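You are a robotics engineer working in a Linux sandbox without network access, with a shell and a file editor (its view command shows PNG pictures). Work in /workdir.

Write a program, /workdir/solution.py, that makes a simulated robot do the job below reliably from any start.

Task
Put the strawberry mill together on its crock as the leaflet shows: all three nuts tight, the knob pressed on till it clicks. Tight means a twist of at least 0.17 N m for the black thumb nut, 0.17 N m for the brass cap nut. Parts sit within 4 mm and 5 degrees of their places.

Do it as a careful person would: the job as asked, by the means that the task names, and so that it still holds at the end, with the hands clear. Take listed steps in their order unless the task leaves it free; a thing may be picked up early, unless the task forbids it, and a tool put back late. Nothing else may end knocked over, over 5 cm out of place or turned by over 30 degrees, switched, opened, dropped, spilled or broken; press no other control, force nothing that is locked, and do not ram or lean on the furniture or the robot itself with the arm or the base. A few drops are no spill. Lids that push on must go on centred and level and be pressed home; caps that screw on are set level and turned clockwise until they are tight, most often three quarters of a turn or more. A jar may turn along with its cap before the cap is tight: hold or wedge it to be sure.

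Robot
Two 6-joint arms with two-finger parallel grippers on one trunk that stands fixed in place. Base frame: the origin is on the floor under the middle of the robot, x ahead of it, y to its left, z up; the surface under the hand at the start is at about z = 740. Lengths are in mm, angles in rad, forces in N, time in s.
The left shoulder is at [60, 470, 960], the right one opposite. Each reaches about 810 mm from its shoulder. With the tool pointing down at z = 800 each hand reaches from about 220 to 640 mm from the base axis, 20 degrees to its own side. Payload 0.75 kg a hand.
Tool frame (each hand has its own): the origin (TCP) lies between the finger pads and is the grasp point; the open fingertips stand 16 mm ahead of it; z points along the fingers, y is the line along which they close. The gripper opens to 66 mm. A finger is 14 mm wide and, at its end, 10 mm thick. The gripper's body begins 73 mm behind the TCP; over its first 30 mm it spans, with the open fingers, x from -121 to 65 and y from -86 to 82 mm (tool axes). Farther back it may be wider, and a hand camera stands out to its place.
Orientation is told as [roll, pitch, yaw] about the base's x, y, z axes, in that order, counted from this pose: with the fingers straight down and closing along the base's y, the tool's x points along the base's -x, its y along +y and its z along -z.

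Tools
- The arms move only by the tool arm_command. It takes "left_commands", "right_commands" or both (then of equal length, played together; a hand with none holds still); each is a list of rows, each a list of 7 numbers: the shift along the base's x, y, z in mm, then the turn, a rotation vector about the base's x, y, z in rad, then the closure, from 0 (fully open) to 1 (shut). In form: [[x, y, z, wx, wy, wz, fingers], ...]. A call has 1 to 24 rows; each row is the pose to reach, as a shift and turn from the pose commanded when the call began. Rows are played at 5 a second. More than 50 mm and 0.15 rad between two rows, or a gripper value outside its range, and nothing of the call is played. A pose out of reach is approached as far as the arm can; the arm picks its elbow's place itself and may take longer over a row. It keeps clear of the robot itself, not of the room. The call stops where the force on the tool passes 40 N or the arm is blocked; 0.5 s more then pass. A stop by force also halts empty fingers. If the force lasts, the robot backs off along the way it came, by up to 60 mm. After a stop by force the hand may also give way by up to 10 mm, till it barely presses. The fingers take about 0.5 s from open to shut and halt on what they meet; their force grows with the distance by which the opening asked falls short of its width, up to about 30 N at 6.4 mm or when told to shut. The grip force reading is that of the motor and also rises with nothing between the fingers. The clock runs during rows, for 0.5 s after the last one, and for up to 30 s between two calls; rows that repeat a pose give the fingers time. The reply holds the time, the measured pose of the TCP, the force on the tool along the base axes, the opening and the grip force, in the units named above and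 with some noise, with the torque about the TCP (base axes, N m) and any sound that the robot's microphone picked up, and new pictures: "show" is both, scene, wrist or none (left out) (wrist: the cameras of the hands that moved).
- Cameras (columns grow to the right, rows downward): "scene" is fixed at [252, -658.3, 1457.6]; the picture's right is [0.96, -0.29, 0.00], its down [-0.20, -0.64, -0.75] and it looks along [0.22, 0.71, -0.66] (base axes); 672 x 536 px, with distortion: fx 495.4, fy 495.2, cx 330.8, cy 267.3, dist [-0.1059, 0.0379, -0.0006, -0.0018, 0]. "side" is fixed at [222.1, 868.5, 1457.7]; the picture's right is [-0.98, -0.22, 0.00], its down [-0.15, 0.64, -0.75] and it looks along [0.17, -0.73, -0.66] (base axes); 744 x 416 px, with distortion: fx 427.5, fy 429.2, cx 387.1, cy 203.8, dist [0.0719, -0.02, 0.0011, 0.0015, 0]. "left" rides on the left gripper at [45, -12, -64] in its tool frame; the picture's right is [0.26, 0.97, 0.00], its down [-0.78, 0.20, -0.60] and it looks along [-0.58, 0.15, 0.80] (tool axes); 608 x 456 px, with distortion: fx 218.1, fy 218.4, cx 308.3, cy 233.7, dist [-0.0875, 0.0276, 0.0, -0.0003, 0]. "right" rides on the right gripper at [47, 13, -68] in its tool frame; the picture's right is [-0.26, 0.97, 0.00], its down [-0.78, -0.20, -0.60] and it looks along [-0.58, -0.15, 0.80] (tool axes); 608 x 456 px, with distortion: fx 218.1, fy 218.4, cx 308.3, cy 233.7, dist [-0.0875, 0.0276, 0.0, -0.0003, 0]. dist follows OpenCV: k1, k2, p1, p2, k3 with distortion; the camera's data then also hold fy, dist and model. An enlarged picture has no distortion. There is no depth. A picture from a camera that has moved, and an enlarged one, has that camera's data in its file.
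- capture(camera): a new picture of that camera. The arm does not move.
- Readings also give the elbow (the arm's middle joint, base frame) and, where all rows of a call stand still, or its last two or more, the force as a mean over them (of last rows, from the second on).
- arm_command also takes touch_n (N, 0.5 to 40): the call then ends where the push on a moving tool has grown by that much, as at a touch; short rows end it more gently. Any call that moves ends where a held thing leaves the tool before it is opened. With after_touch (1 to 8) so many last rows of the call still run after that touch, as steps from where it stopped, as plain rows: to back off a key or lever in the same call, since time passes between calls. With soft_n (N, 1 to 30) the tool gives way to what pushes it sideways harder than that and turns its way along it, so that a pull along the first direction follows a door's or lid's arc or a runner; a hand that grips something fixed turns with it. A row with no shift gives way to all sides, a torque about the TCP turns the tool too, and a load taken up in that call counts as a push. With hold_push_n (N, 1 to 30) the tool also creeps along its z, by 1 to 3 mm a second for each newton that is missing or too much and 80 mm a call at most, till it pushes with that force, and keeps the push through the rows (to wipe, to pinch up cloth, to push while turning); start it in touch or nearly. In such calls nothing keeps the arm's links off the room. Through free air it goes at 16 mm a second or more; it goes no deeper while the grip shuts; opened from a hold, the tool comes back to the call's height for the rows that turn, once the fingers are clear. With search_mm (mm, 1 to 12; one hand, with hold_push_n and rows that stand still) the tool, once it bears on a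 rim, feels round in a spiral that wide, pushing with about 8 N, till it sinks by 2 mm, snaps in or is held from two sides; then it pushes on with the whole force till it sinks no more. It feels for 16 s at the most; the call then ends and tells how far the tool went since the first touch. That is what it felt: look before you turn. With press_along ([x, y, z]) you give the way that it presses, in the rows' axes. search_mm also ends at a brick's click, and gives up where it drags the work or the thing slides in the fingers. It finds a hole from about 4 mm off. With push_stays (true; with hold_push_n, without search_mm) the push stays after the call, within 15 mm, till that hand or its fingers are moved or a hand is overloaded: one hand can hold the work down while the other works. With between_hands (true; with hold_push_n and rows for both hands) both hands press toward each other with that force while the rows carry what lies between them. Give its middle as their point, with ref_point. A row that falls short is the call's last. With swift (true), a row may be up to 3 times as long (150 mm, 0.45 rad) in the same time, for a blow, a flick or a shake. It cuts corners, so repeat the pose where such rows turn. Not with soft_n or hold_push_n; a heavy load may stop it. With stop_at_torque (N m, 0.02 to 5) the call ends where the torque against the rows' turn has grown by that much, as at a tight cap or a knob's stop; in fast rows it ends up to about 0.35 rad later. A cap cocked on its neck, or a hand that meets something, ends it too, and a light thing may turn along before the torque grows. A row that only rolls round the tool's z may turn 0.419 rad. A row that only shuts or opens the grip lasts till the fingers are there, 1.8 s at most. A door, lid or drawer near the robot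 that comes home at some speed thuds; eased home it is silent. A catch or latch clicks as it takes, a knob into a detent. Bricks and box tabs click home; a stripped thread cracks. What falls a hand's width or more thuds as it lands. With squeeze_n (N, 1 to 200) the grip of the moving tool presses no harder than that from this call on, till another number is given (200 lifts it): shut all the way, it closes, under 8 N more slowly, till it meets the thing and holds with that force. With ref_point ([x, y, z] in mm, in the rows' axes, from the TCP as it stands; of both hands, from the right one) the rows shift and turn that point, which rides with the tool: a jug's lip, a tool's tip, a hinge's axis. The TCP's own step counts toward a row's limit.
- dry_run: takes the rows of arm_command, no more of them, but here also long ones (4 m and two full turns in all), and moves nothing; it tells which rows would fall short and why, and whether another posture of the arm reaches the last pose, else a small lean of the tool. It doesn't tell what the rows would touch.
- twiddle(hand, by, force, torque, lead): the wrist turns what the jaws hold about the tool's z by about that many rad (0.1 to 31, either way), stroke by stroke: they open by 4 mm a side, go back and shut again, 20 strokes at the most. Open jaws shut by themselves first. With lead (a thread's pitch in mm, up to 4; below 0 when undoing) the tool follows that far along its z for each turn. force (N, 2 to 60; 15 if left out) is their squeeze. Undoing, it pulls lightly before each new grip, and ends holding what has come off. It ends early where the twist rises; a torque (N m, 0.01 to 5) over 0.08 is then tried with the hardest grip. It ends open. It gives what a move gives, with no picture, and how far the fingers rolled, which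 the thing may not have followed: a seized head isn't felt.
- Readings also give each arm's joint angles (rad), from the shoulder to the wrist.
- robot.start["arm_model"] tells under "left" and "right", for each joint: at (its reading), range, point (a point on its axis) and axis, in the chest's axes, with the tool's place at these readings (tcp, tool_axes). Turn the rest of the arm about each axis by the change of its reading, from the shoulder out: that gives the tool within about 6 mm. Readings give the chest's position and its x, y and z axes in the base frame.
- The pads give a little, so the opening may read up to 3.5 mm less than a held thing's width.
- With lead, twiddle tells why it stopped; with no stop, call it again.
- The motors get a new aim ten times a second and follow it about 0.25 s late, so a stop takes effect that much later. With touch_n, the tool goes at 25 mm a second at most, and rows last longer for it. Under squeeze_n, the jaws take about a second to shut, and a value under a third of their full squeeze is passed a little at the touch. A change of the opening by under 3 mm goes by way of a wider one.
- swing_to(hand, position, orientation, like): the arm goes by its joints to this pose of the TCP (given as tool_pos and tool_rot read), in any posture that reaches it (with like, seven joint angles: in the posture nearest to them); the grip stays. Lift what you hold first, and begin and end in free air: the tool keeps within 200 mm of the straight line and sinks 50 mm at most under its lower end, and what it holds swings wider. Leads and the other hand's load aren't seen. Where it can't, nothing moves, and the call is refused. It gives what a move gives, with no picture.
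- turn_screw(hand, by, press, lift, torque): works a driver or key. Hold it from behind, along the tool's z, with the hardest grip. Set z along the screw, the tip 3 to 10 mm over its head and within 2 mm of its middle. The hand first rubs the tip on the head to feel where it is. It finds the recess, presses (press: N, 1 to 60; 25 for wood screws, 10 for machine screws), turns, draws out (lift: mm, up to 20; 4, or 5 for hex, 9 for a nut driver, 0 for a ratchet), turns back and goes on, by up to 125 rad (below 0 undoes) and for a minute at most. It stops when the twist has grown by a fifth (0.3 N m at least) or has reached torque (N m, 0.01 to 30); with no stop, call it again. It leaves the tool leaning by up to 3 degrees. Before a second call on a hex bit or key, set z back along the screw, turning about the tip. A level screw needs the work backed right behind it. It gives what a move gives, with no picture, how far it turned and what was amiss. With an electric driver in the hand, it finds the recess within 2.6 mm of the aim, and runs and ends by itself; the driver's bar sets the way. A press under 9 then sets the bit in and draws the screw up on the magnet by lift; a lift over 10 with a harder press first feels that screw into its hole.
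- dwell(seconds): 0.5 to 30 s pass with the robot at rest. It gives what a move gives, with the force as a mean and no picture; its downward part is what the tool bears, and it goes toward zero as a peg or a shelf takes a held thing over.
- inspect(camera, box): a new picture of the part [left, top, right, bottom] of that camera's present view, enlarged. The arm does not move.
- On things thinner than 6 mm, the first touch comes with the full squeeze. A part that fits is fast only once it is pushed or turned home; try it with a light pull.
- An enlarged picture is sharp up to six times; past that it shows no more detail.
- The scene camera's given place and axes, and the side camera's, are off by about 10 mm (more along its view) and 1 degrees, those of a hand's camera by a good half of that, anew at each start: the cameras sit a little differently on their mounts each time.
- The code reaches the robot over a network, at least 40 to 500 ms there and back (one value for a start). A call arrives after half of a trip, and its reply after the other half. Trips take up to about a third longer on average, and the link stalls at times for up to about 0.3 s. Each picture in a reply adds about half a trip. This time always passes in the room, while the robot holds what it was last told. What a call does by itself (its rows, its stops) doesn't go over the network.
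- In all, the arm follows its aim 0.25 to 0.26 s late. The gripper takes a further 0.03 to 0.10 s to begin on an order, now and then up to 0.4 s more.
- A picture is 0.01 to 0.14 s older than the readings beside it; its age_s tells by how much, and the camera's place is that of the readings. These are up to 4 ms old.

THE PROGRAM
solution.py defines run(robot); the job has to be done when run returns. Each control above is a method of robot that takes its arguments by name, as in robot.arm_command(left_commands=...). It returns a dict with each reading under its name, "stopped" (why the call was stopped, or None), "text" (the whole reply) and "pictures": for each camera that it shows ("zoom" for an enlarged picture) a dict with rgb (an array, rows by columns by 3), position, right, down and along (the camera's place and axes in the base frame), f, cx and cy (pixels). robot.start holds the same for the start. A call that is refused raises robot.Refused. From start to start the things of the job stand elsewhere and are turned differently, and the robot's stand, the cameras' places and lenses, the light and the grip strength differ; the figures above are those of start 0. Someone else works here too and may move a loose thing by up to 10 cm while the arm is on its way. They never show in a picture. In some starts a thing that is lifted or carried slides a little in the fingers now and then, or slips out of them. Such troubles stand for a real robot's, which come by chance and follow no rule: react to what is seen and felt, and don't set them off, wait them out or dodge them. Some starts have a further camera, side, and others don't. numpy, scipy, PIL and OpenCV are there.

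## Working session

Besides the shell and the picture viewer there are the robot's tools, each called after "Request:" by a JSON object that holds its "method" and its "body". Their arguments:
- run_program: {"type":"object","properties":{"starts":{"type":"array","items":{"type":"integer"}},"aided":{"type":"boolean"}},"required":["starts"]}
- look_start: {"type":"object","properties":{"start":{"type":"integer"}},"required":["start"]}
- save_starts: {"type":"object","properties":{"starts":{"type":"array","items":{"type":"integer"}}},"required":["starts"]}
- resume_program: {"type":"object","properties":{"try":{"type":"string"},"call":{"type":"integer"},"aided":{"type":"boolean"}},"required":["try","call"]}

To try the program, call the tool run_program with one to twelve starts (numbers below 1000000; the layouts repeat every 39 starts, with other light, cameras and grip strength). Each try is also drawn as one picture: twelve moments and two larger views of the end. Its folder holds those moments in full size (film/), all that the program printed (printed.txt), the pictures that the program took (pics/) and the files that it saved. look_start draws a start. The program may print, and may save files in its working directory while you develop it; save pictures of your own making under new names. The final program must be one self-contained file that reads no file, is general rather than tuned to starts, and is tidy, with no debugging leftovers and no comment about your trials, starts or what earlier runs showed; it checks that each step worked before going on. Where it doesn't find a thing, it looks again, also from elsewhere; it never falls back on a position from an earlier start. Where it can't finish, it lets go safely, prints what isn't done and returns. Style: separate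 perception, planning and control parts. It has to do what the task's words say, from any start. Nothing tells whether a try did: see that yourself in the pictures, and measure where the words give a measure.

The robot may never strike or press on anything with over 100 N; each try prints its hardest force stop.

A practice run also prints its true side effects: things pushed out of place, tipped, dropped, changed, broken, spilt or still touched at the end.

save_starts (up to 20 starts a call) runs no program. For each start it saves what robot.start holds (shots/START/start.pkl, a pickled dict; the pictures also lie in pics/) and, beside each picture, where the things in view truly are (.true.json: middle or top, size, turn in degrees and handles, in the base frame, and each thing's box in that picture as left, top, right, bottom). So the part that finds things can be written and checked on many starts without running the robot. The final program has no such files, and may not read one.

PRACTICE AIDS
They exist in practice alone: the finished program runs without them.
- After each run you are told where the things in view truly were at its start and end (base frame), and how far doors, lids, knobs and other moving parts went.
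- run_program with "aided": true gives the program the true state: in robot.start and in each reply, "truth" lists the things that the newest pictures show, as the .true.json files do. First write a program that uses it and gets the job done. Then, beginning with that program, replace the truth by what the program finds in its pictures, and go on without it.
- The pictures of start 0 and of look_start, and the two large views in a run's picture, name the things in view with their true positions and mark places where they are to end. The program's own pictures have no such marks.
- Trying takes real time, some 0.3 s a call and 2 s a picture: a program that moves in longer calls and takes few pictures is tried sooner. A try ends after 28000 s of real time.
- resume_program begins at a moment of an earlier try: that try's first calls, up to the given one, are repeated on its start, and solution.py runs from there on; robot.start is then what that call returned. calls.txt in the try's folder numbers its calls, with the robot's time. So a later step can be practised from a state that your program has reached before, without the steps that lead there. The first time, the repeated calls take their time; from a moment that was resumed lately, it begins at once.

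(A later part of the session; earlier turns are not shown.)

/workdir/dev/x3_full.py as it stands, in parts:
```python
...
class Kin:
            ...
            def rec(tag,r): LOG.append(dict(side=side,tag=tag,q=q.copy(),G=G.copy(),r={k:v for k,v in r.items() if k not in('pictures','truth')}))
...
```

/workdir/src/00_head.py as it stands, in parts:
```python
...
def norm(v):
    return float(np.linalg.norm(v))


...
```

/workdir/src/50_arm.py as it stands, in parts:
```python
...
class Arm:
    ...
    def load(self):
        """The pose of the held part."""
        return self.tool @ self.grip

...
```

Request:
{"method": "run_program", "body": {"starts": [0,3,14], "aided": true}}

```text
start 0: the program ran to its end; ended at 1815 s after 906 calls; force stops 0; side effects: none; picture: runs/037_start0/film.png
truly, at the start (base frame, mm): stoneware crock middle [507.0, 45.0, 795.0], turned 165.0 degrees; mill hopper middle [552.0, 467.0, 775.0], turned -95.0 degrees; sieve disc middle [369.0, 451.0, 754.0], turned 96.0 degrees; mill paddle middle [322.0, 53.0, 773.0], turned -3.0 degrees; red bridge bar middle [434.0, -213.0, 759.0], turned -1.0 degrees; mill crank middle [425.0, -318.0, 757.0], turned -93.0 degrees; black thumb nut middle [344.0, -103.0, 747.0], turned -62.0 degrees; black thumb nut middle [404.0, -167.0, 751.0], turned 153.0 degrees; brass cap nut middle [337.0, -21.0, 748.0], turned 6.0 degrees; red crank knob middle [462.0, -93.0, 757.0], turned -96.0 degrees; yellow hopper tray middle [459.0, 405.0, 749.0], turned -84.0 degrees; yellow crank tray middle [433.0, -263.0, 748.0], turned -91.0 degrees
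truly, at the end (base frame, mm): stoneware crock middle [412.0, 191.0, 795.0], turned -166.0 degrees; mill hopper middle [410.0, 192.0, 831.0], turned -166.0 degrees; sieve disc middle [410.0, 193.0, 813.0], turned 21.0 degrees; mill paddle middle [409.0, 193.0, 840.0], turned -41.0 degrees; red bridge bar middle [409.0, 192.0, 852.0], turned 14.0 degrees; mill crank middle [382.0, 184.0, 869.0], turned -164.0 degrees; black thumb nut middle [326.0, 171.0, 862.0], turned 124.0 degrees; black thumb nut middle [494.0, 212.0, 862.0], turned -22.0 degrees; brass cap nut middle [408.0, 192.0, 874.0], turned 64.0 degrees; red crank knob middle [354.0, 176.0, 881.0], turned 137.0 degrees; yellow hopper tray middle [459.0, 405.0, 749.0], turned -84.0 degrees; yellow crank tray middle [439.0, -265.0, 748.0], turned -91.0 degrees
906 <run_path>.Setback: the knob did not click

start 3: the program ran to its end; ended at 1782 s after 1005 calls; force stops 0; side effects: none; picture: runs/037_start3/film.png
truly, at the start (base frame, mm): stoneware crock middle [402.0, -48.0, 795.0], turned 46.0 degrees; mill hopper middle [502.0, 350.0, 775.0], turned -91.0 degrees; sieve disc middle [348.0, 408.0, 754.0], turned 89.0 degrees; mill paddle middle [444.0, 152.0, 773.0], turned 88.0 degrees; red bridge bar middle [455.0, -255.0, 759.0], turned 0.0 degrees; mill crank middle [473.0, -213.0, 764.0], turned 1.0 degrees; black thumb nut middle [498.0, -462.0, 747.0], turned 139.0 degrees; black thumb nut middle [324.0, -240.0, 751.0], turned 155.0 degrees; brass cap nut middle [639.0, -236.0, 748.0], turned 140.0 degrees; red crank knob middle [642.0, -453.0, 757.0], turned -43.0 degrees; yellow crank tray middle [455.0, -305.0, 748.0], turned -90.0 degrees; yellow hopper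 tray middle [432.0, 352.0, 749.0], turned -91.0 degrees
truly, at the end (base frame, mm): stoneware crock middle [327.0, -97.0, 795.0], turned -18.0 degrees; mill hopper middle [329.0, -97.0, 831.0], turned 162.0 degrees; sieve disc middle [329.0, -98.0, 813.0], turned -99.0 degrees; mill paddle middle [328.0, -97.0, 840.0], turned 168.0 degrees; red bridge bar middle [328.0, -98.0, 852.0], turned -18.0 degrees; mill crank middle [301.0, -89.0, 870.0], turned 163.0 degrees; black thumb nut middle [411.0, -124.0, 862.0], turned -59.0 degrees; black thumb nut middle [248.0, -70.0, 862.0], turned 90.0 degrees; brass cap nut middle [327.0, -97.0, 874.0], turned 87.0 degrees; red crank knob middle [273.0, -81.0, 881.0], turned -179.0 degrees; yellow hopper tray middle [432.0, 352.0, 749.0], turned -91.0 degrees; yellow crank tray middle [455.0, -303.0, 748.0], turned -90.0 degrees
1005 <run_path>.Setback: the knob did not click

start 14: the program ran to its end; ended at 1783 s after 902 calls; force stops 0; side effects: none; picture: runs/037_start14/film.png
truly, at the start (base frame, mm): stoneware crock middle [556.0, -97.0, 795.0], turned 0.0 degrees; mill hopper middle [640.0, 313.0, 775.0], turned 150.0 degrees; sieve disc middle [437.0, 307.0, 754.0], turned -122.0 degrees; mill paddle middle [416.0, 92.0, 773.0], turned -134.0 degrees; red bridge bar middle [555.0, -305.0, 759.0], turned 0.0 degrees; mill crank middle [474.0, -370.0, 757.0], turned -83.0 degrees; black thumb nut middle [562.0, -405.0, 751.0], turned -120.0 degrees; black thumb nut middle [694.0, -126.0, 747.0], turned 9.0 degrees; brass cap nut middle [485.0, -519.0, 748.0], turned -62.0 degrees; red crank knob middle [746.0, -375.0, 757.0], turned 162.0 degrees; teal t-shirt middle [614.0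, 780.0, 742.0]; yellow crank tray middle [555.0, -355.0, 748.0], turned -90.0 degrees; yellow hopper tray middle [548.0, 292.0, 749.0], turned -90.0 degrees
truly, at the end (base frame, mm): stoneware crock middle [407.0, -148.0, 795.0], turned -23.0 degrees; mill hopper middle [406.0, -147.0, 831.0], turned 157.0 degrees; sieve disc middle [407.0, -147.0, 813.0], turned -179.0 degrees; mill paddle middle [406.0, -147.0, 840.0], turned 163.0 degrees; red bridge bar middle [406.0, -147.0, 852.0], turned -22.0 degrees; mill crank middle [380.0, -137.0, 870.0], turned 160.0 degrees; black thumb nut middle [485.0, -180.0, 862.0], turned 46.0 degrees; black thumb nut middle [326.0, -113.0, 862.0], turned -2.0 degrees; brass cap nut middle [406.0, -147.0, 874.0], turned -17.0 degrees; red crank knob middle [353.0, -127.0, 881.0], turned 179.0 degrees; yellow crank tray middle [555.0, -355.0, 748.0], turned -90.0 degrees; yellow hopper tray middle [547.0, 292.0, 749.0], turned -90.0 degrees
902 <run_path>.Setback: the knob did not click
```

```bash
cd /workdir; for r in runs/037_*; do echo $r; grep "checkpoint\|SETBACK\|lowered\|first turn\|SOUND\|vantage" $r/log.txt | grep -v "checkpoint on_" | cut -c1-110; done
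```

```text
runs/037_start0
[75] checkpoint map t 190.8 cpu 32
[102] checkpoint towed_hop t 234.2 cpu 33
[122] vantage 0.72 [  0. -35.  10.]
[140] lowered hopper -0.6
[146] checkpoint hop t 297.1 cpu 36
[161] vantage 0.35 [0. 0. 0.]
[175] lowered sieve 0.09
[181] checkpoint sie t 347.7 cpu 39
[194] vantage 0.41 [0. 0. 0.]
[215] lowered paddle -0.27
[220] checkpoint pad t 403.0 cpu 43
[256] vantage 0.73 [  0. -35.  10.]
[277] lowered bar 0.75
[283] checkpoint bar t 508.7 cpu 47
[330] vantage 0.42 [0. 0. 0.]
[352] lowered nut 5.06
[354] first turn 5.06 4.11 [ 0.2  0.4  4.1 -0.3 -0.1 39.8]
[431] checkpoint nut t 831.4 cpu 52
[467] vantage 0.58 [0. 0. 0.]
[492] lowered second nut 4.97
[494] first turn 4.97 3.8 [-0.7 -0.2  3.8 -0.1 -0.4 39. ]
[572] checkpoint sec t 1153.4 cpu 58
[609] vantage 0.32 [0. 0. 0.]
[632] lowered crank -2.99
[638] checkpoint cra t 1257.9 cpu 64
[658] vantage 0.46 [0. 0. 0.]
[680] lowered cap 5.16
[682] first turn 5.16 3.19 [-1.8  0.8  3.2  0.1  0.3 40.1]
[835] checkpoint cap t 1701.8 cpu 73
[875] vantage 0.73 [0. 0. 0.]
[895] SOUND heard: snap
[896] lowered knob -1.22
[906] SETBACK knob the knob did not click
runs/037_start14
[109] checkpoint map t 236.4 cpu 34
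[130] checkpoint towed_hop t 267.8 cpu 35
[152] vantage 0.68 [35.  0. 10.]
[171] lowered hopper 0.28
[177] checkpoint hop t 337.0 cpu 40
[214] vantage 0.36 [0. 0. 0.]
[232] lowered sieve 0.08
[238] checkpoint sie t 432.0 cpu 50
[251] vantage 0.33 [0. 0. 0.]
[269] lowered paddle 1.01
[274] checkpoint pad t 482.4 cpu 55
[287] vantage 0.75 [ 0. 35. 10.]
[309] lowered bar 0.47
[315] checkpoint bar t 538.3 cpu 58
[328] vantage 0.49 [0. 0. 0.]
[345] lowered nut 8.35
[347] first turn 8.35 5.65 [-0.5 -1.2  5.7 -0.3  0.1 39.3]
[428] checkpoint nut t 802.3 cpu 61
[466] vantage 0.61 [0. 0. 0.]
[495] lowered second nut 7.41
[497] first turn 7.41 5.88 [-1.2  0.3  5.9 -0.1  0.4 40.1]
[589] checkpoint sec t 1157.9 cpu 69
[606] vantage 0.45 [0. 0. 0.]
[628] lowered crank -0.82
[634] checkpoint cra t 1217.5 cpu 73
[645] vantage 0.38 [0. 0. 0.]
[665] lowered cap 8.13
[667] first turn 8.13 5.47 [ 0.2 -0.1  5.5  0.4 -0.  38.9]
[827] checkpoint cap t 1671.3 cpu 82
[863] vantage 0.69 [0. 0. 0.]
[891] SOUND heard: snap
[892] lowered knob -0.79
[902] SETBACK knob the knob did not click
runs/037_start3
[113] checkpoint map t 238.5 cpu 40
[140] checkpoint towed_hop t 272.3 cpu 41
[154] vantage 0.59 [ 25. -25.  10.]
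[181] lowered hopper 0.25
[187] checkpoint hop t 334.2 cpu 44
[203] vantage 0.47 [0. 0. 0.]
[223] lowered sieve 0.32
[229] checkpoint sie t 389.9 cpu 48
[246] vantage 0.42 [0. 0. 0.]
[262] lowered paddle -0.61
[268] checkpoint pad t 439.1 cpu 55
[289] vantage 0.8 [-35.   0.  10.]
[304] lowered bar 8.34
[307] vantage 0.79 [-35.   0.  10.]
[322] lowered bar 8.1
[325] vantage 0.8 [-35.   0.  10.]
[342] lowered bar 8.23
[345] vantage 0.8 [-35.   0.  10.]
[362] lowered bar 15.72
[365] vantage 0.82 [-35.   0.  10.]
[387] lowered bar 0.44
[393] checkpoint bar t 586.2 cpu 62
[405] vantage 0.5 [0. 0. 0.]
[427] lowered nut 6.04
[429] first turn 6.04 4.98 [-0.4 -0.1  5.   0.3  0.5 39.7]
[504] checkpoint nut t 831.5 cpu 65
[526] vantage 0.61 [0. 0. 0.]
[551] lowered second nut 5.43
[553] first turn 5.43 3.88 [-0.  -0.3  3.9  0.1  0.3 38.7]
[633] checkpoint sec t 1097.9 cpu 69
[650] vantage 0.33 [0. 0. 0.]
[669] lowered crank -1.46
[675] checkpoint cra t 1151.5 cpu 73
[709] vantage 0.42 [0. 0. 0.]
[729] lowered cap 8.11
[731] first turn 8.11 6.21 [ 0.2 -1.   6.2  0.5  0.  38.1]
[952] checkpoint cap t 1710.7 cpu 87
[972] vantage 0.74 [0. 0. 0.]
[994] SOUND heard: snap
[995] lowered knob -2.22
[1005] SETBACK knob the knob did not click
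```

```bash
cd /workdir; stat -c '%y %n' solution.py | cut -c12-19,36-; for r in runs/037_*; do stat -c '%y %n' $r/ck_map.pkl $r/ck_bar.pkl $r/ck_nut.pkl $r/ck_cap.pkl $r/film.png | cut -c12-19 | tr '\n' ' '; grep -c "inspect\|capture" $r/calls.txt; done; du -sh runs/037_start0; df -h /workdir | tail -1; sed -n '/checkpoint cap/,$p' runs/037_start0/log.txt | sed -n '/vantage/,/SETB/p' | cut -c1-210
```

```text
17:02:37 solution.py
17:05:28 17:09:43 17:14:56 17:40:18 00:00:00 167
17:06:05 17:10:25 17:15:00 17:42:32 00:00:00 179
17:06:19 17:11:29 17:15:42 17:46:29 00:00:00 196
137M	runs/037_start0
/dev/vda        252G  2.8G   79G   4% /
[875] vantage 0.73 [0. 0. 0.]
[877] locate hopper+bar 0.47 315 [-0.2  0.5  0.1  0.3  0.2 -0. ] 0.29
[879] hover [-0.7 -0.3 62.6  0.1  0.3  0.1]
[881] locate crank 0.63 400 [-0.4  1.1 -0.4  0.1 -1.1 -0.1] 0.14
[884] locate crank 0.66 400 [-0.7  1.4 -1.7  0.2 -0.9  0.3] 0.14
[884] sighted [-0.71  0.98 -1.16]
[885] locate knob 0.62 400 [-0.   0.2  0.   0.3  0.1  0. ] 0.07
[885] grip 19.9 [ 0.06  0.01 27.53] [-1.2  1. ]
[887] hover [ 0.2 -0.3 23.  -0.3 -0.5 -0.1]
[888] locate knob 0.63 400 [-0.2  0.6 -0.  -0.1  0.2  0. ] 0.05
[888] grip 19.9 [ 0.11  0.07 27.5 ] [-0.3  0.4]
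[888] hover [-0.1  0.4 23.  -0.4 -0.3 -0.1]
[889] down False [ 0.9 -1.  20.  -0.4 -0.4 -0. ] [-3.  4.  1.]
[890] down False [ 0.2  0.7 15.4  0.2  0.   0. ] [-1.  2.  1.]
[891] down False [ 0.1 -0.2 11.8  0.1 -0.   0.1] [ 2. -0.  3.]
[892] down False [ 0.2 -0.3  7.9 -0.  -0.1 -0. ] [ 0. -2.  3.]
[893] down False [ 0.3 -0.4  4.4 -0.1  0.  -0. ] [-0. -1.  3.]
[894] down False [ 0.5 -0.4  0.4  0.   0.1 -0. ] [ 1. -0.  3.]
[895] SOUND heard: snap
[895] down False [ 0.6 -0.7 -1.  -0.2 -0.2 -0. ] [ 2. -2.  8.]
[896] down True [ 0.5 -0.9 -1.2 -0.3 -0.2 -0. ] [ 1. -4. 10.]
[896] lowered knob -1.22
[896] checkpoint on_kno t 1800.9 cpu 77
[897] push 6 [ 0.5 -0.8 -1.3 -0.3 -0.2 -0. ] [ 2. -4.  9.] [('crank', [382.0, 184.0, 869.0], -164.0, 2, [855.0, 884.0]), ('knob', [355.0, 176.0, 881.0], 138.0, 1, [863.0, 898.0])]
[898] push 10 [ 0.4 -0.8 -1.4 -0.2 -0.2 -0.1] [ 2. -3. 14.] [('crank', [382.0, 184.0, 869.0], -164.0, 2, [855.0, 884.0]), ('knob', [355.0, 176.0, 880.0], 138.0, 1, [863.0, 898.0])]
[899] push 14 [ 0.4 -0.6 -1.5 -0.3 -0.4 -0.1] [ 4. -5. 18.] [('crank', [382.0, 184.0, 869.0], -164.0, 2, [855.0, 884.0]), ('knob', [355.0, 177.0, 880.0], 137.0, 1, [863.0, 898.0])]
[900] push 18 [ 0.5 -0.8 -1.6 -0.2 -0.4 -0.1] [-1. -0. 20.] [('crank', [382.0, 185.0, 869.0], -164.0, 2, [855.0, 884.0]), ('knob', [354.0, 177.0, 880.0], 137.0, 1, [863.0, 898.0])]
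[901] push 22 [ 0.4 -0.6 -1.6 -0.2 -0.3 -0.2] [-1. -2. 23.] [('crank', [382.0, 185.0, 869.0], -164.0, 2, [855.0, 884.0]), ('knob', [354.0, 177.0, 880.0], 137.0, 1, [863.0, 898.0])]
[902] push 26 [ 0.3 -0.4 -1.8 -0.1 -0.3 -0.2] [ 1. -2. 29.] [('crank', [382.0, 185.0, 869.0], -165.0, 2, [855.0, 884.0]), ('knob', [354.0, 177.0, 880.0], 137.0, 1, [863.0, 898.0])]
[903] push 30 [ 0.3 -0.2 -1.9 -0.1 -0.4 -0.1] [ 1. -2. 32.] [('crank', [382.0, 185.0, 869.0], -165.0, 2, [855.0, 884.0]), ('knob', [354.0, 177.0, 880.0], 137.0, 1, [863.0, 898.0])]
[906] SETBACK knob the knob did not click
```

View /workdir/runs/037_start0/film.png

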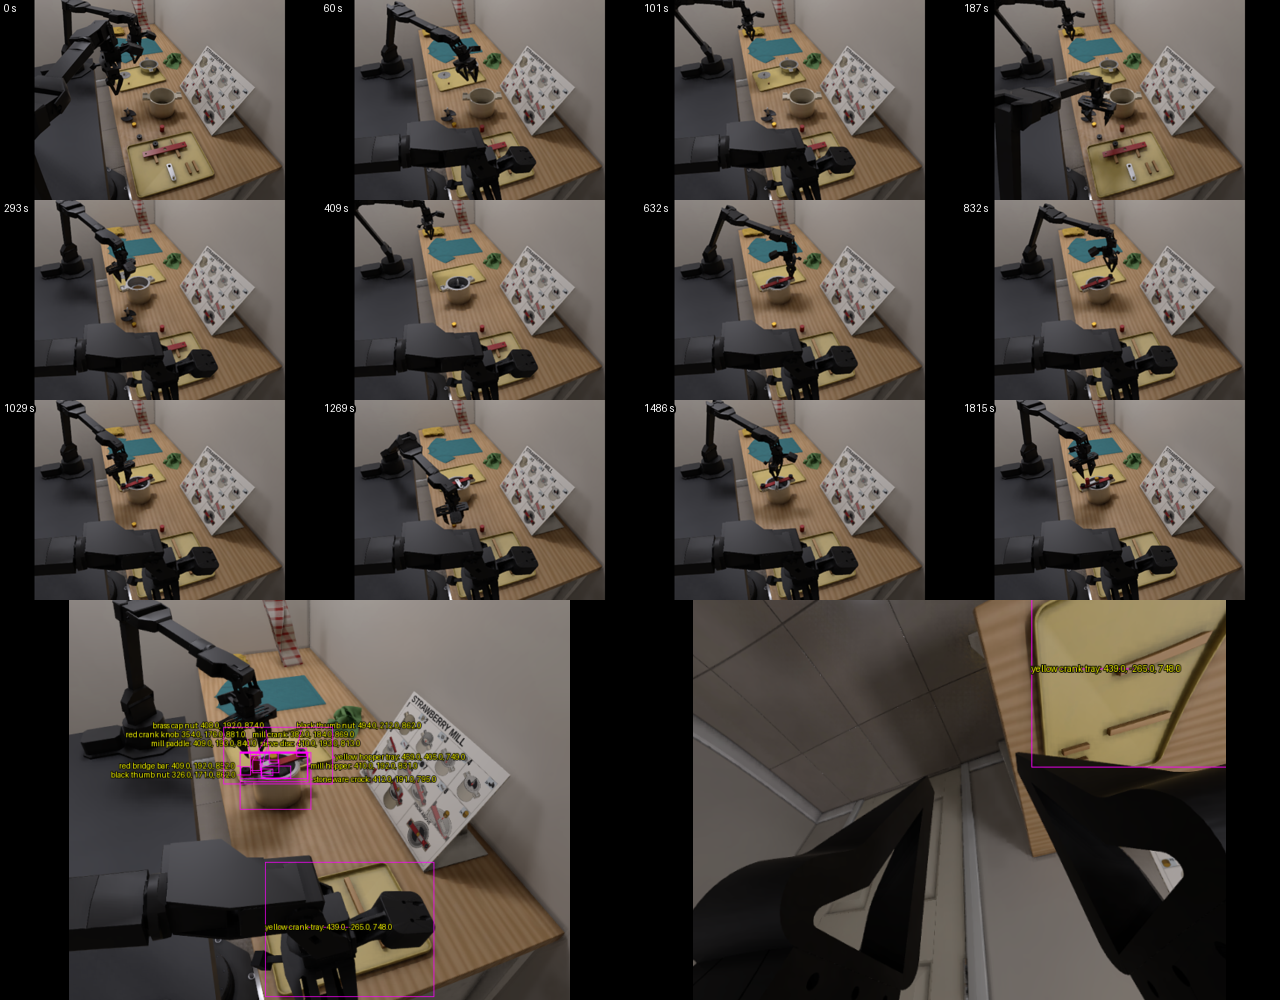

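```bash
cd /workdir; python - <<'E'
import pickle
L=pickle.load(open('runs/037_start0/rec.pkl','rb'))
for k in range(362,378):
    n,a,r=L[k]; print(k,n,len(a.get('left_commands',[])),[x for x in a if 'commands' not in x],round(r['time']-L[k-1][2]['time'],1),r['left_joint angles'][-1],r['left_finger_gap'])
E
sed -n '/checkpoint on_nut/,/checkpoint nut/p' runs/037_start0/log.txt | grep -v locate | cut -c1-100; sed -n '/checkpoint on_cap/,/checkpoint cap/p' runs/037_start0/log.txt | grep -v "locate cap" | sed 's/\[(.*//' | cut -c1-100
```

```text
362 arm_command 2 [] 1.3 2.794 39.3
363 arm_command 1 [] 1.3 2.794 22.7
364 arm_command 3 [] 1.5 2.794 22.7
365 arm_command 24 ['stop_at_torque'] 5.7 -0.239 22.0
366 arm_command 22 ['stop_at_torque'] 5.3 -2.8 22.0
367 arm_command 3 [] 1.5 -2.801 22.0
368 arm_command 1 [] 1.3 -2.801 39.3
369 arm_command 2 [] 1.3 -2.801 39.3
370 arm_command 24 [] 5.7 0.236 39.3
371 arm_command 22 [] 5.3 2.794 39.3
[354] checkpoint on_nut t 627.8 cpu 51
[360] nut at [-1.1  2.1  5.5] [([496.0, 214.0, 867.0], 55.0, 0, [860.0, 874.0])]
[366] stroke True -2.8 -0.03 0.09
[372] nut at [-3.4  3.2  4.2] [([494.0, 215.0, 866.0], 101.0, 0, [859.0, 873.0])]
[378] stroke True -2.8 0.01 0.12
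[384] nut at [-2.8  4.   3.9] [([494.0, 216.0, 865.0], 145.0, 0, [858.0, 872.0])]
[389] stroke True -2.8 -0.02 0.1
[395] nut at [-3.   4.4  2.6] [([494.0, 216.0, 865.0], -171.0, 0, [858.0, 872.0])]
[400] stroke True -2.79 0.02 0.16
[406] nut at [-3.   4.9  1.7] [([494.0, 217.0, 864.0], -125.0, 0, [857.0, 871.0])]
[411] stroke True -2.8 0.02 0.08
[417] nut at [-3.2  5.   1. ] [([494.0, 217.0, 863.0], -80.0, 0, [856.0, 870.0])]
[425] STOPPED arm_command stopped in row 18 (left hand): the torque grew by the amount asked; the co
[425] stroke False -2.55 -0.03 -0.32
[426] nudge -2.55 0.28 0.34
[427] nudge -2.58 0.37 0.55
[431] checkpoint nut t 831.4 cpu 52
[682] checkpoint on_cap t 1333.8 cpu 66
[688] locate crank 0.53 400 [ 1.5 -0.2 -3.4  6.7  1.1  0.2] 0.27
[688] crank 0.53 -86.24 
[690] nut at [0.4 0.7 4.8] 
[702] locate crank 0.58 400 [-2.2  0.2 -3.5  6.8  0.9 -3.3] 0.33
[702] crank 0.58 -89.54 
[704] nut at [-0.1  1.   4. ] 
[716] locate crank 0.54 400 [ 0.4  0.5 -3.1  5.4  0.5  1.5] 0.29
[716] crank 0.54 -88.08 
[718] nut at [-0.1  1.7  3.3] 
[729] locate crank 0.55 400 [-4.7  0.4 -3.5  7.1  0.3 -8.9] 0.27
[729] crank 0.55 -96.99 
[731] nut at [-0.5  1.9  2.5] 
[743] locate crank 0.54 400 [-3.9  0.  -3.7  6.6 -0.6 -7.8] 0.28
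[743] crank 0.54 -104.81 
[745] nut at [-0.7  0.6  1.5] 
[757] locate crank 0.57 400 [ -6.8   3.3  -2.6   4.4  -0.2 -15.8] 0.27
[757] crank 0.57 -120.71 
[759] nut at [-0.6  0.7  0.6] 
[770] locate crank 0.61 400 [ -6.1   6.1  -0.6   0.6   0.  -16.8] 0.34
[770] crank 0.61 -137.5 
[772] nut at [-1.   1.9 -0.2] 
[783] locate crank 0.59 400 [27.5 -8.8 -0.9  1.7 -0.3 60.9] 0.28
[783] crank 0.59 -76.59 
[785] nut at [ 0.2  0.7 -0.2] 
[794] locate crank 0.6 400 [-12.1   0.1  -1.3   1.6   0.1 -25.1] 0.31
[794] crank 0.6 -101.68 
[800] locate crank 0.47 258 [ 1.2 -1.6 -0.4  0.1  0.2  0.1] 0.22
[802] locate crank 0.48 168 [ 0.8  0.7 -0.9 -0.4  0.1 -1.1] 0.19
[804] holding 18.4
[806] nut at [ 0.4  1.7 -0.2] 
[810] STOPPED arm_command stopped in row 18 (left hand): the torque grew by the amount asked; the co
[810] stroke False 0.87 -0.03 -0.17
[811] nudge 0.87 0.28 0.41
[812] nudge 0.84 0.3 0.64
[823] locate crank 0.57 400 [-0.9 -0.3 -1.6  2.5 -0.2 -1.3] 0.31
[823] crank 0.57 -102.95 
[825] nut at [-0.2  0.4  0.2] 
[834] locate crank 0.69 295 [-20.5  20.8  -0.4   2.1  -0.5 -61.8] 0.29
[834] crank 0.69 -164.76 
[835] checkpoint cap t 1701.8 cpu 73Traceback (most recent call last):
  File "<stdin>", line 4, in <module>
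KeyError: 'time'
```

```bash
cd /workdir; cat > dev/mv.py <<'E'
# mv.py run name... : when did these things move
import pickle,sys,numpy as np
run=sys.argv[1]; L=pickle.load(open(f'/workdir/runs/{run}/rec.pkl','rb')); last={}
for k,(n,a,r) in enumerate(L):
    for t in r.get('truth',[]):
        if any(t['name'].endswith(x) for x in sys.argv[2:]):
            p=np.r_[t['centre'],t.get('yaw',0)*1.0]
            if t['name'] in last and np.linalg.norm(p-last[t['name']][1])>2.5: print(last[t['name']][0],'->',k,t['name'].split()[-2:],(p-last[t['name']][1]).round().tolist()); last[t['name']]=(k,p)
            elif t['name'] not in last: last[t['name']]=(k,p)
            else: last[t['name']]=(k,last[t['name']][1])
E
for s in 0 3 14; do echo $s; python dev/mv.py 037_start$s tray crock | tr '\n' ';' | sed "s/\['stoneware', 'crock'\]/C/g; s/\.0//g"; echo; grep -h "seated" runs/037_start$s/log.txt | sed 's/\[(.*//'; done; grep "fetch\|shift" runs/037_start0/log.txt | cut -c1-80
```

```text
0
87 -> 88 C [-6, 11, 1, 2];88 -> 89 C [-13, 23, -1, 5];89 -> 90 C [-12, 16, 1, 3];90 -> 91 C [-9, 16, 0, 4];91 -> 92 C [-12, 15, 0, -358];92 -> 93 C [-11, 16, 0, 4];93 -> 94 C [-10, 17, 0, 3];94 -> 95 C [-10, 15, 0, 4];95 -> 96 C [-11, 16, 0, 2];291 -> 292 ['crank', 'tray'] [2, 2, 0, -1];297 -> 298 ['crank', 'tray'] [2, -2, 0, 0];365 -> 366 C [1, 1, -1, 2];581 -> 582 ['crank', 'tray'] [2, -2, 0, 1];722 -> 723 C [-2, 0, 0, -2];
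[146] seated hopper 0.58 0.62 [-0.19 -1.01 -0.45] 0.3 -0.18 
[181] seated sieve 0.46 0.45 [ 0.26  0.04 -0.01] 0.0 -0.0 
[220] seated paddle 0.5 0.55 [-0.2   0.8   0.02] 0.3 0.08 
[283] seated bar 0.47 0.54 [1.04 0.02 0.38] 1.21 -0.49 
[638] seated crank 0.52 0.5 [-0.71 -0.1   1.92] 6.07 -5.71 
3
123 -> 124 C [0, -3, 1, -5];124 -> 125 C [-6, -9, 0, -6];125 -> 126 C [-11, -4, 0, -7];126 -> 127 C [-12, 0, 0, -3];127 -> 128 C [-2, -6, 0, -6];128 -> 129 C [-10, -1, -1, -5];129 -> 130 C [-7, -6, 1, -6];130 -> 131 C [-9, -2, 0, -5];131 -> 132 C [-10, -2, 0, -5];132 -> 133 C [-5, -9, 0, -7];133 -> 134 C [-1, -4, 0, -6];471 -> 472 C [0, -1, -1, -3];514 -> 515 ['crank', 'tray'] [2, 2, 0, 0];879 -> 880 C [-2, -2, 0, 0];
[187] seated hopper 0.53 0.59 [ 0.43 -0.16  0.13] 0.88 0.01 
[229] seated sieve 0.47 0.53 [-0.21  0.5   0.11] 0.0 0.0 
[268] seated paddle 0.51 0.53 [-0.19 -1.17  0.18] 0.38 1.12 
[393] seated bar 0.6 0.59 [1.18 0.32 0.4 ] 0.46 0.26 
[675] seated crank 0.65 0.74 [-0.74  0.95  0.11] 6.72 4.86 
14
116 -> 117 C [-9, -7, 1, -3];117 -> 118 C [-24, -11, 0, -4];118 -> 119 C [-20, -4, 0, -2];119 -> 120 C [-22, -3, 0, -2];120 -> 121 C [-19, -4, 0, -2];121 -> 122 C [-19, -8, 0, -3];122 -> 123 C [-18, -7, 0, -2];123 -> 124 C [-17, -6, 0, -3];408 -> 409 C [0, -2, 0, 2];519 -> 520 C [-1, 1, -1, -3];
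[177] seated hopper 0.48 0.45 [ 2.52  0.19 -0.43] 0.36 0.42 
[238] seated sieve 0.5 0.51 [0.84 0.67 0.07] 0.0 0.0 
[274] seated paddle 0.54 0.41 [0.33 0.36 0.12] 0.23 -0.21 
[315] seated bar 0.57 0.58 [0.3  1.21 0.45] 0.57 0.14 
[634] seated crank 0.52 0.6 [1.51 0.26 2.48] 4.89 -2.27 
[102] fetch hopper left 0.08 0.0 27.8 27.8
[146] fetch sieve left 0.22 0.0 33 33
[181] fetch paddle left 0.08 0.0 34 34
[220] shift bar right 0.43 [280. -30. 740.]
[242] fetch bar left 0.18 0.0 48 48
[283] shift nut right 0.73 [280.  10. 740.]
[310] fetch nut left 0.08 0.0 47 47
[431] shift second nut right 0.07 [280.  10. 740.]
[455] fetch second nut left 0.08 0.0 47 47
[572] shift crank right 0.14 [280.   0. 740.]
[594] fetch crank left 0.09 0.0 42.2 42.2
[638] fetch cap left 0.2 0.0 45 45
[835] shift knob right 0.09 [280.   0. 740.]
[861] fetch knob left 0.08 0.0 44 44
```

```bash
cd /workdir; ls; wc -l src/*.py dev/*.py; cat dev/build.sh
```

```text
__pycache__
dev
pics
runs
shots
solution.py
src
start0
view
   118 src/00_head.py
   187 src/10_shape.py
   171 src/15_parts.py
   351 src/20_fit.py
   127 src/25_map.py
   123 src/30_kinematics.py
    91 src/32_calibrate.py
   421 src/40_plan.py
   251 src/50_arm.py
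   197 src/60_skills.py
   170 src/70_scout.py
   381 src/80_assembly.py
     9 dev/b1.py
    24 dev/b2.py
    19 dev/b3.py
    10 dev/b4.py
     5 dev/b5.py
     9 dev/b6.py
    19 dev/c1.py
    34 dev/c2.py
    11 dev/d0.py
    29 dev/d1.py
    15 dev/d2.py
    18 dev/d3.py
    11 dev/d4.py
    57 dev/e1.py
    32 dev/e10.py
    16 dev/e11.py
    19 dev/e12.py
    31 dev/e13.py
    50 dev/e14.py
    17 dev/e15.py
    48 dev/e16.py
    17 dev/e2.py
    18 dev/e3.py
    55 dev/e4.py
    23 dev/e5.py
    14 dev/e6.py
    10 dev/e7.py
    24 dev/e8.py
    44 dev/e9.py
    11 dev/f1.py
    27 dev/f2.py
    14 dev/f3.py
    44 dev/f4.py
    55 dev/f5.py
    43 dev/f6.py
    13 dev/fr1.py
    23 dev/fr2.py
    14 dev/fr3.py
    13 dev/fr4.py
     7 dev/fr5.py
    18 dev/fr6.py
    15 dev/fr7.py
     7 dev/fr8.py
    20 dev/g1.py
    31 dev/g2.py
    50 dev/g3.py
    20 dev/g4.py
    69 dev/geo.py
    13 dev/h1.py
    97 dev/harness.py
    41 dev/help.py
    20 dev/k1.py
    38 dev/k2.py
     9 dev/l2.py
     8 dev/l3.py
    10 dev/lay.py
    53 dev/lib.py
    12 dev/m.py
     4 dev/main.py
    17 dev/mont.py
    10 dev/mv.py
     7 dev/off.py
    27 dev/ortho.py
    24 dev/p1.py
    21 dev/plan.py
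     7 dev/q.py
    11 dev/q2.py
     2 dev/q3.py
     8 dev/r1.py
    19 dev/rec.py
    28 dev/s1.py
    15 dev/s2.py
     8 dev/showlog.py
    22 dev/t1.py
     5 dev/t2.py
    21 dev/t3.py
     7 dev/t4.py
     8 dev/truth.py
     9 dev/worlds.py
    39 dev/x1.py
    40 dev/x2.py
   147 dev/x3_full.py
    33 dev/x4.py
    56 dev/xlib.py
  4666 total
#!/bin/bash
# build.sh [dev driver ...]: without drivers, the final program (lines marked #dev are left out)
cd /workdir
if [ $# = 0 ]; then cat src/*.py | grep -v '#dev$' > solution.py; else cat src/*.py "$@" > solution.py; fi
python -m py_compile solution.py && wc -l solution.py
```

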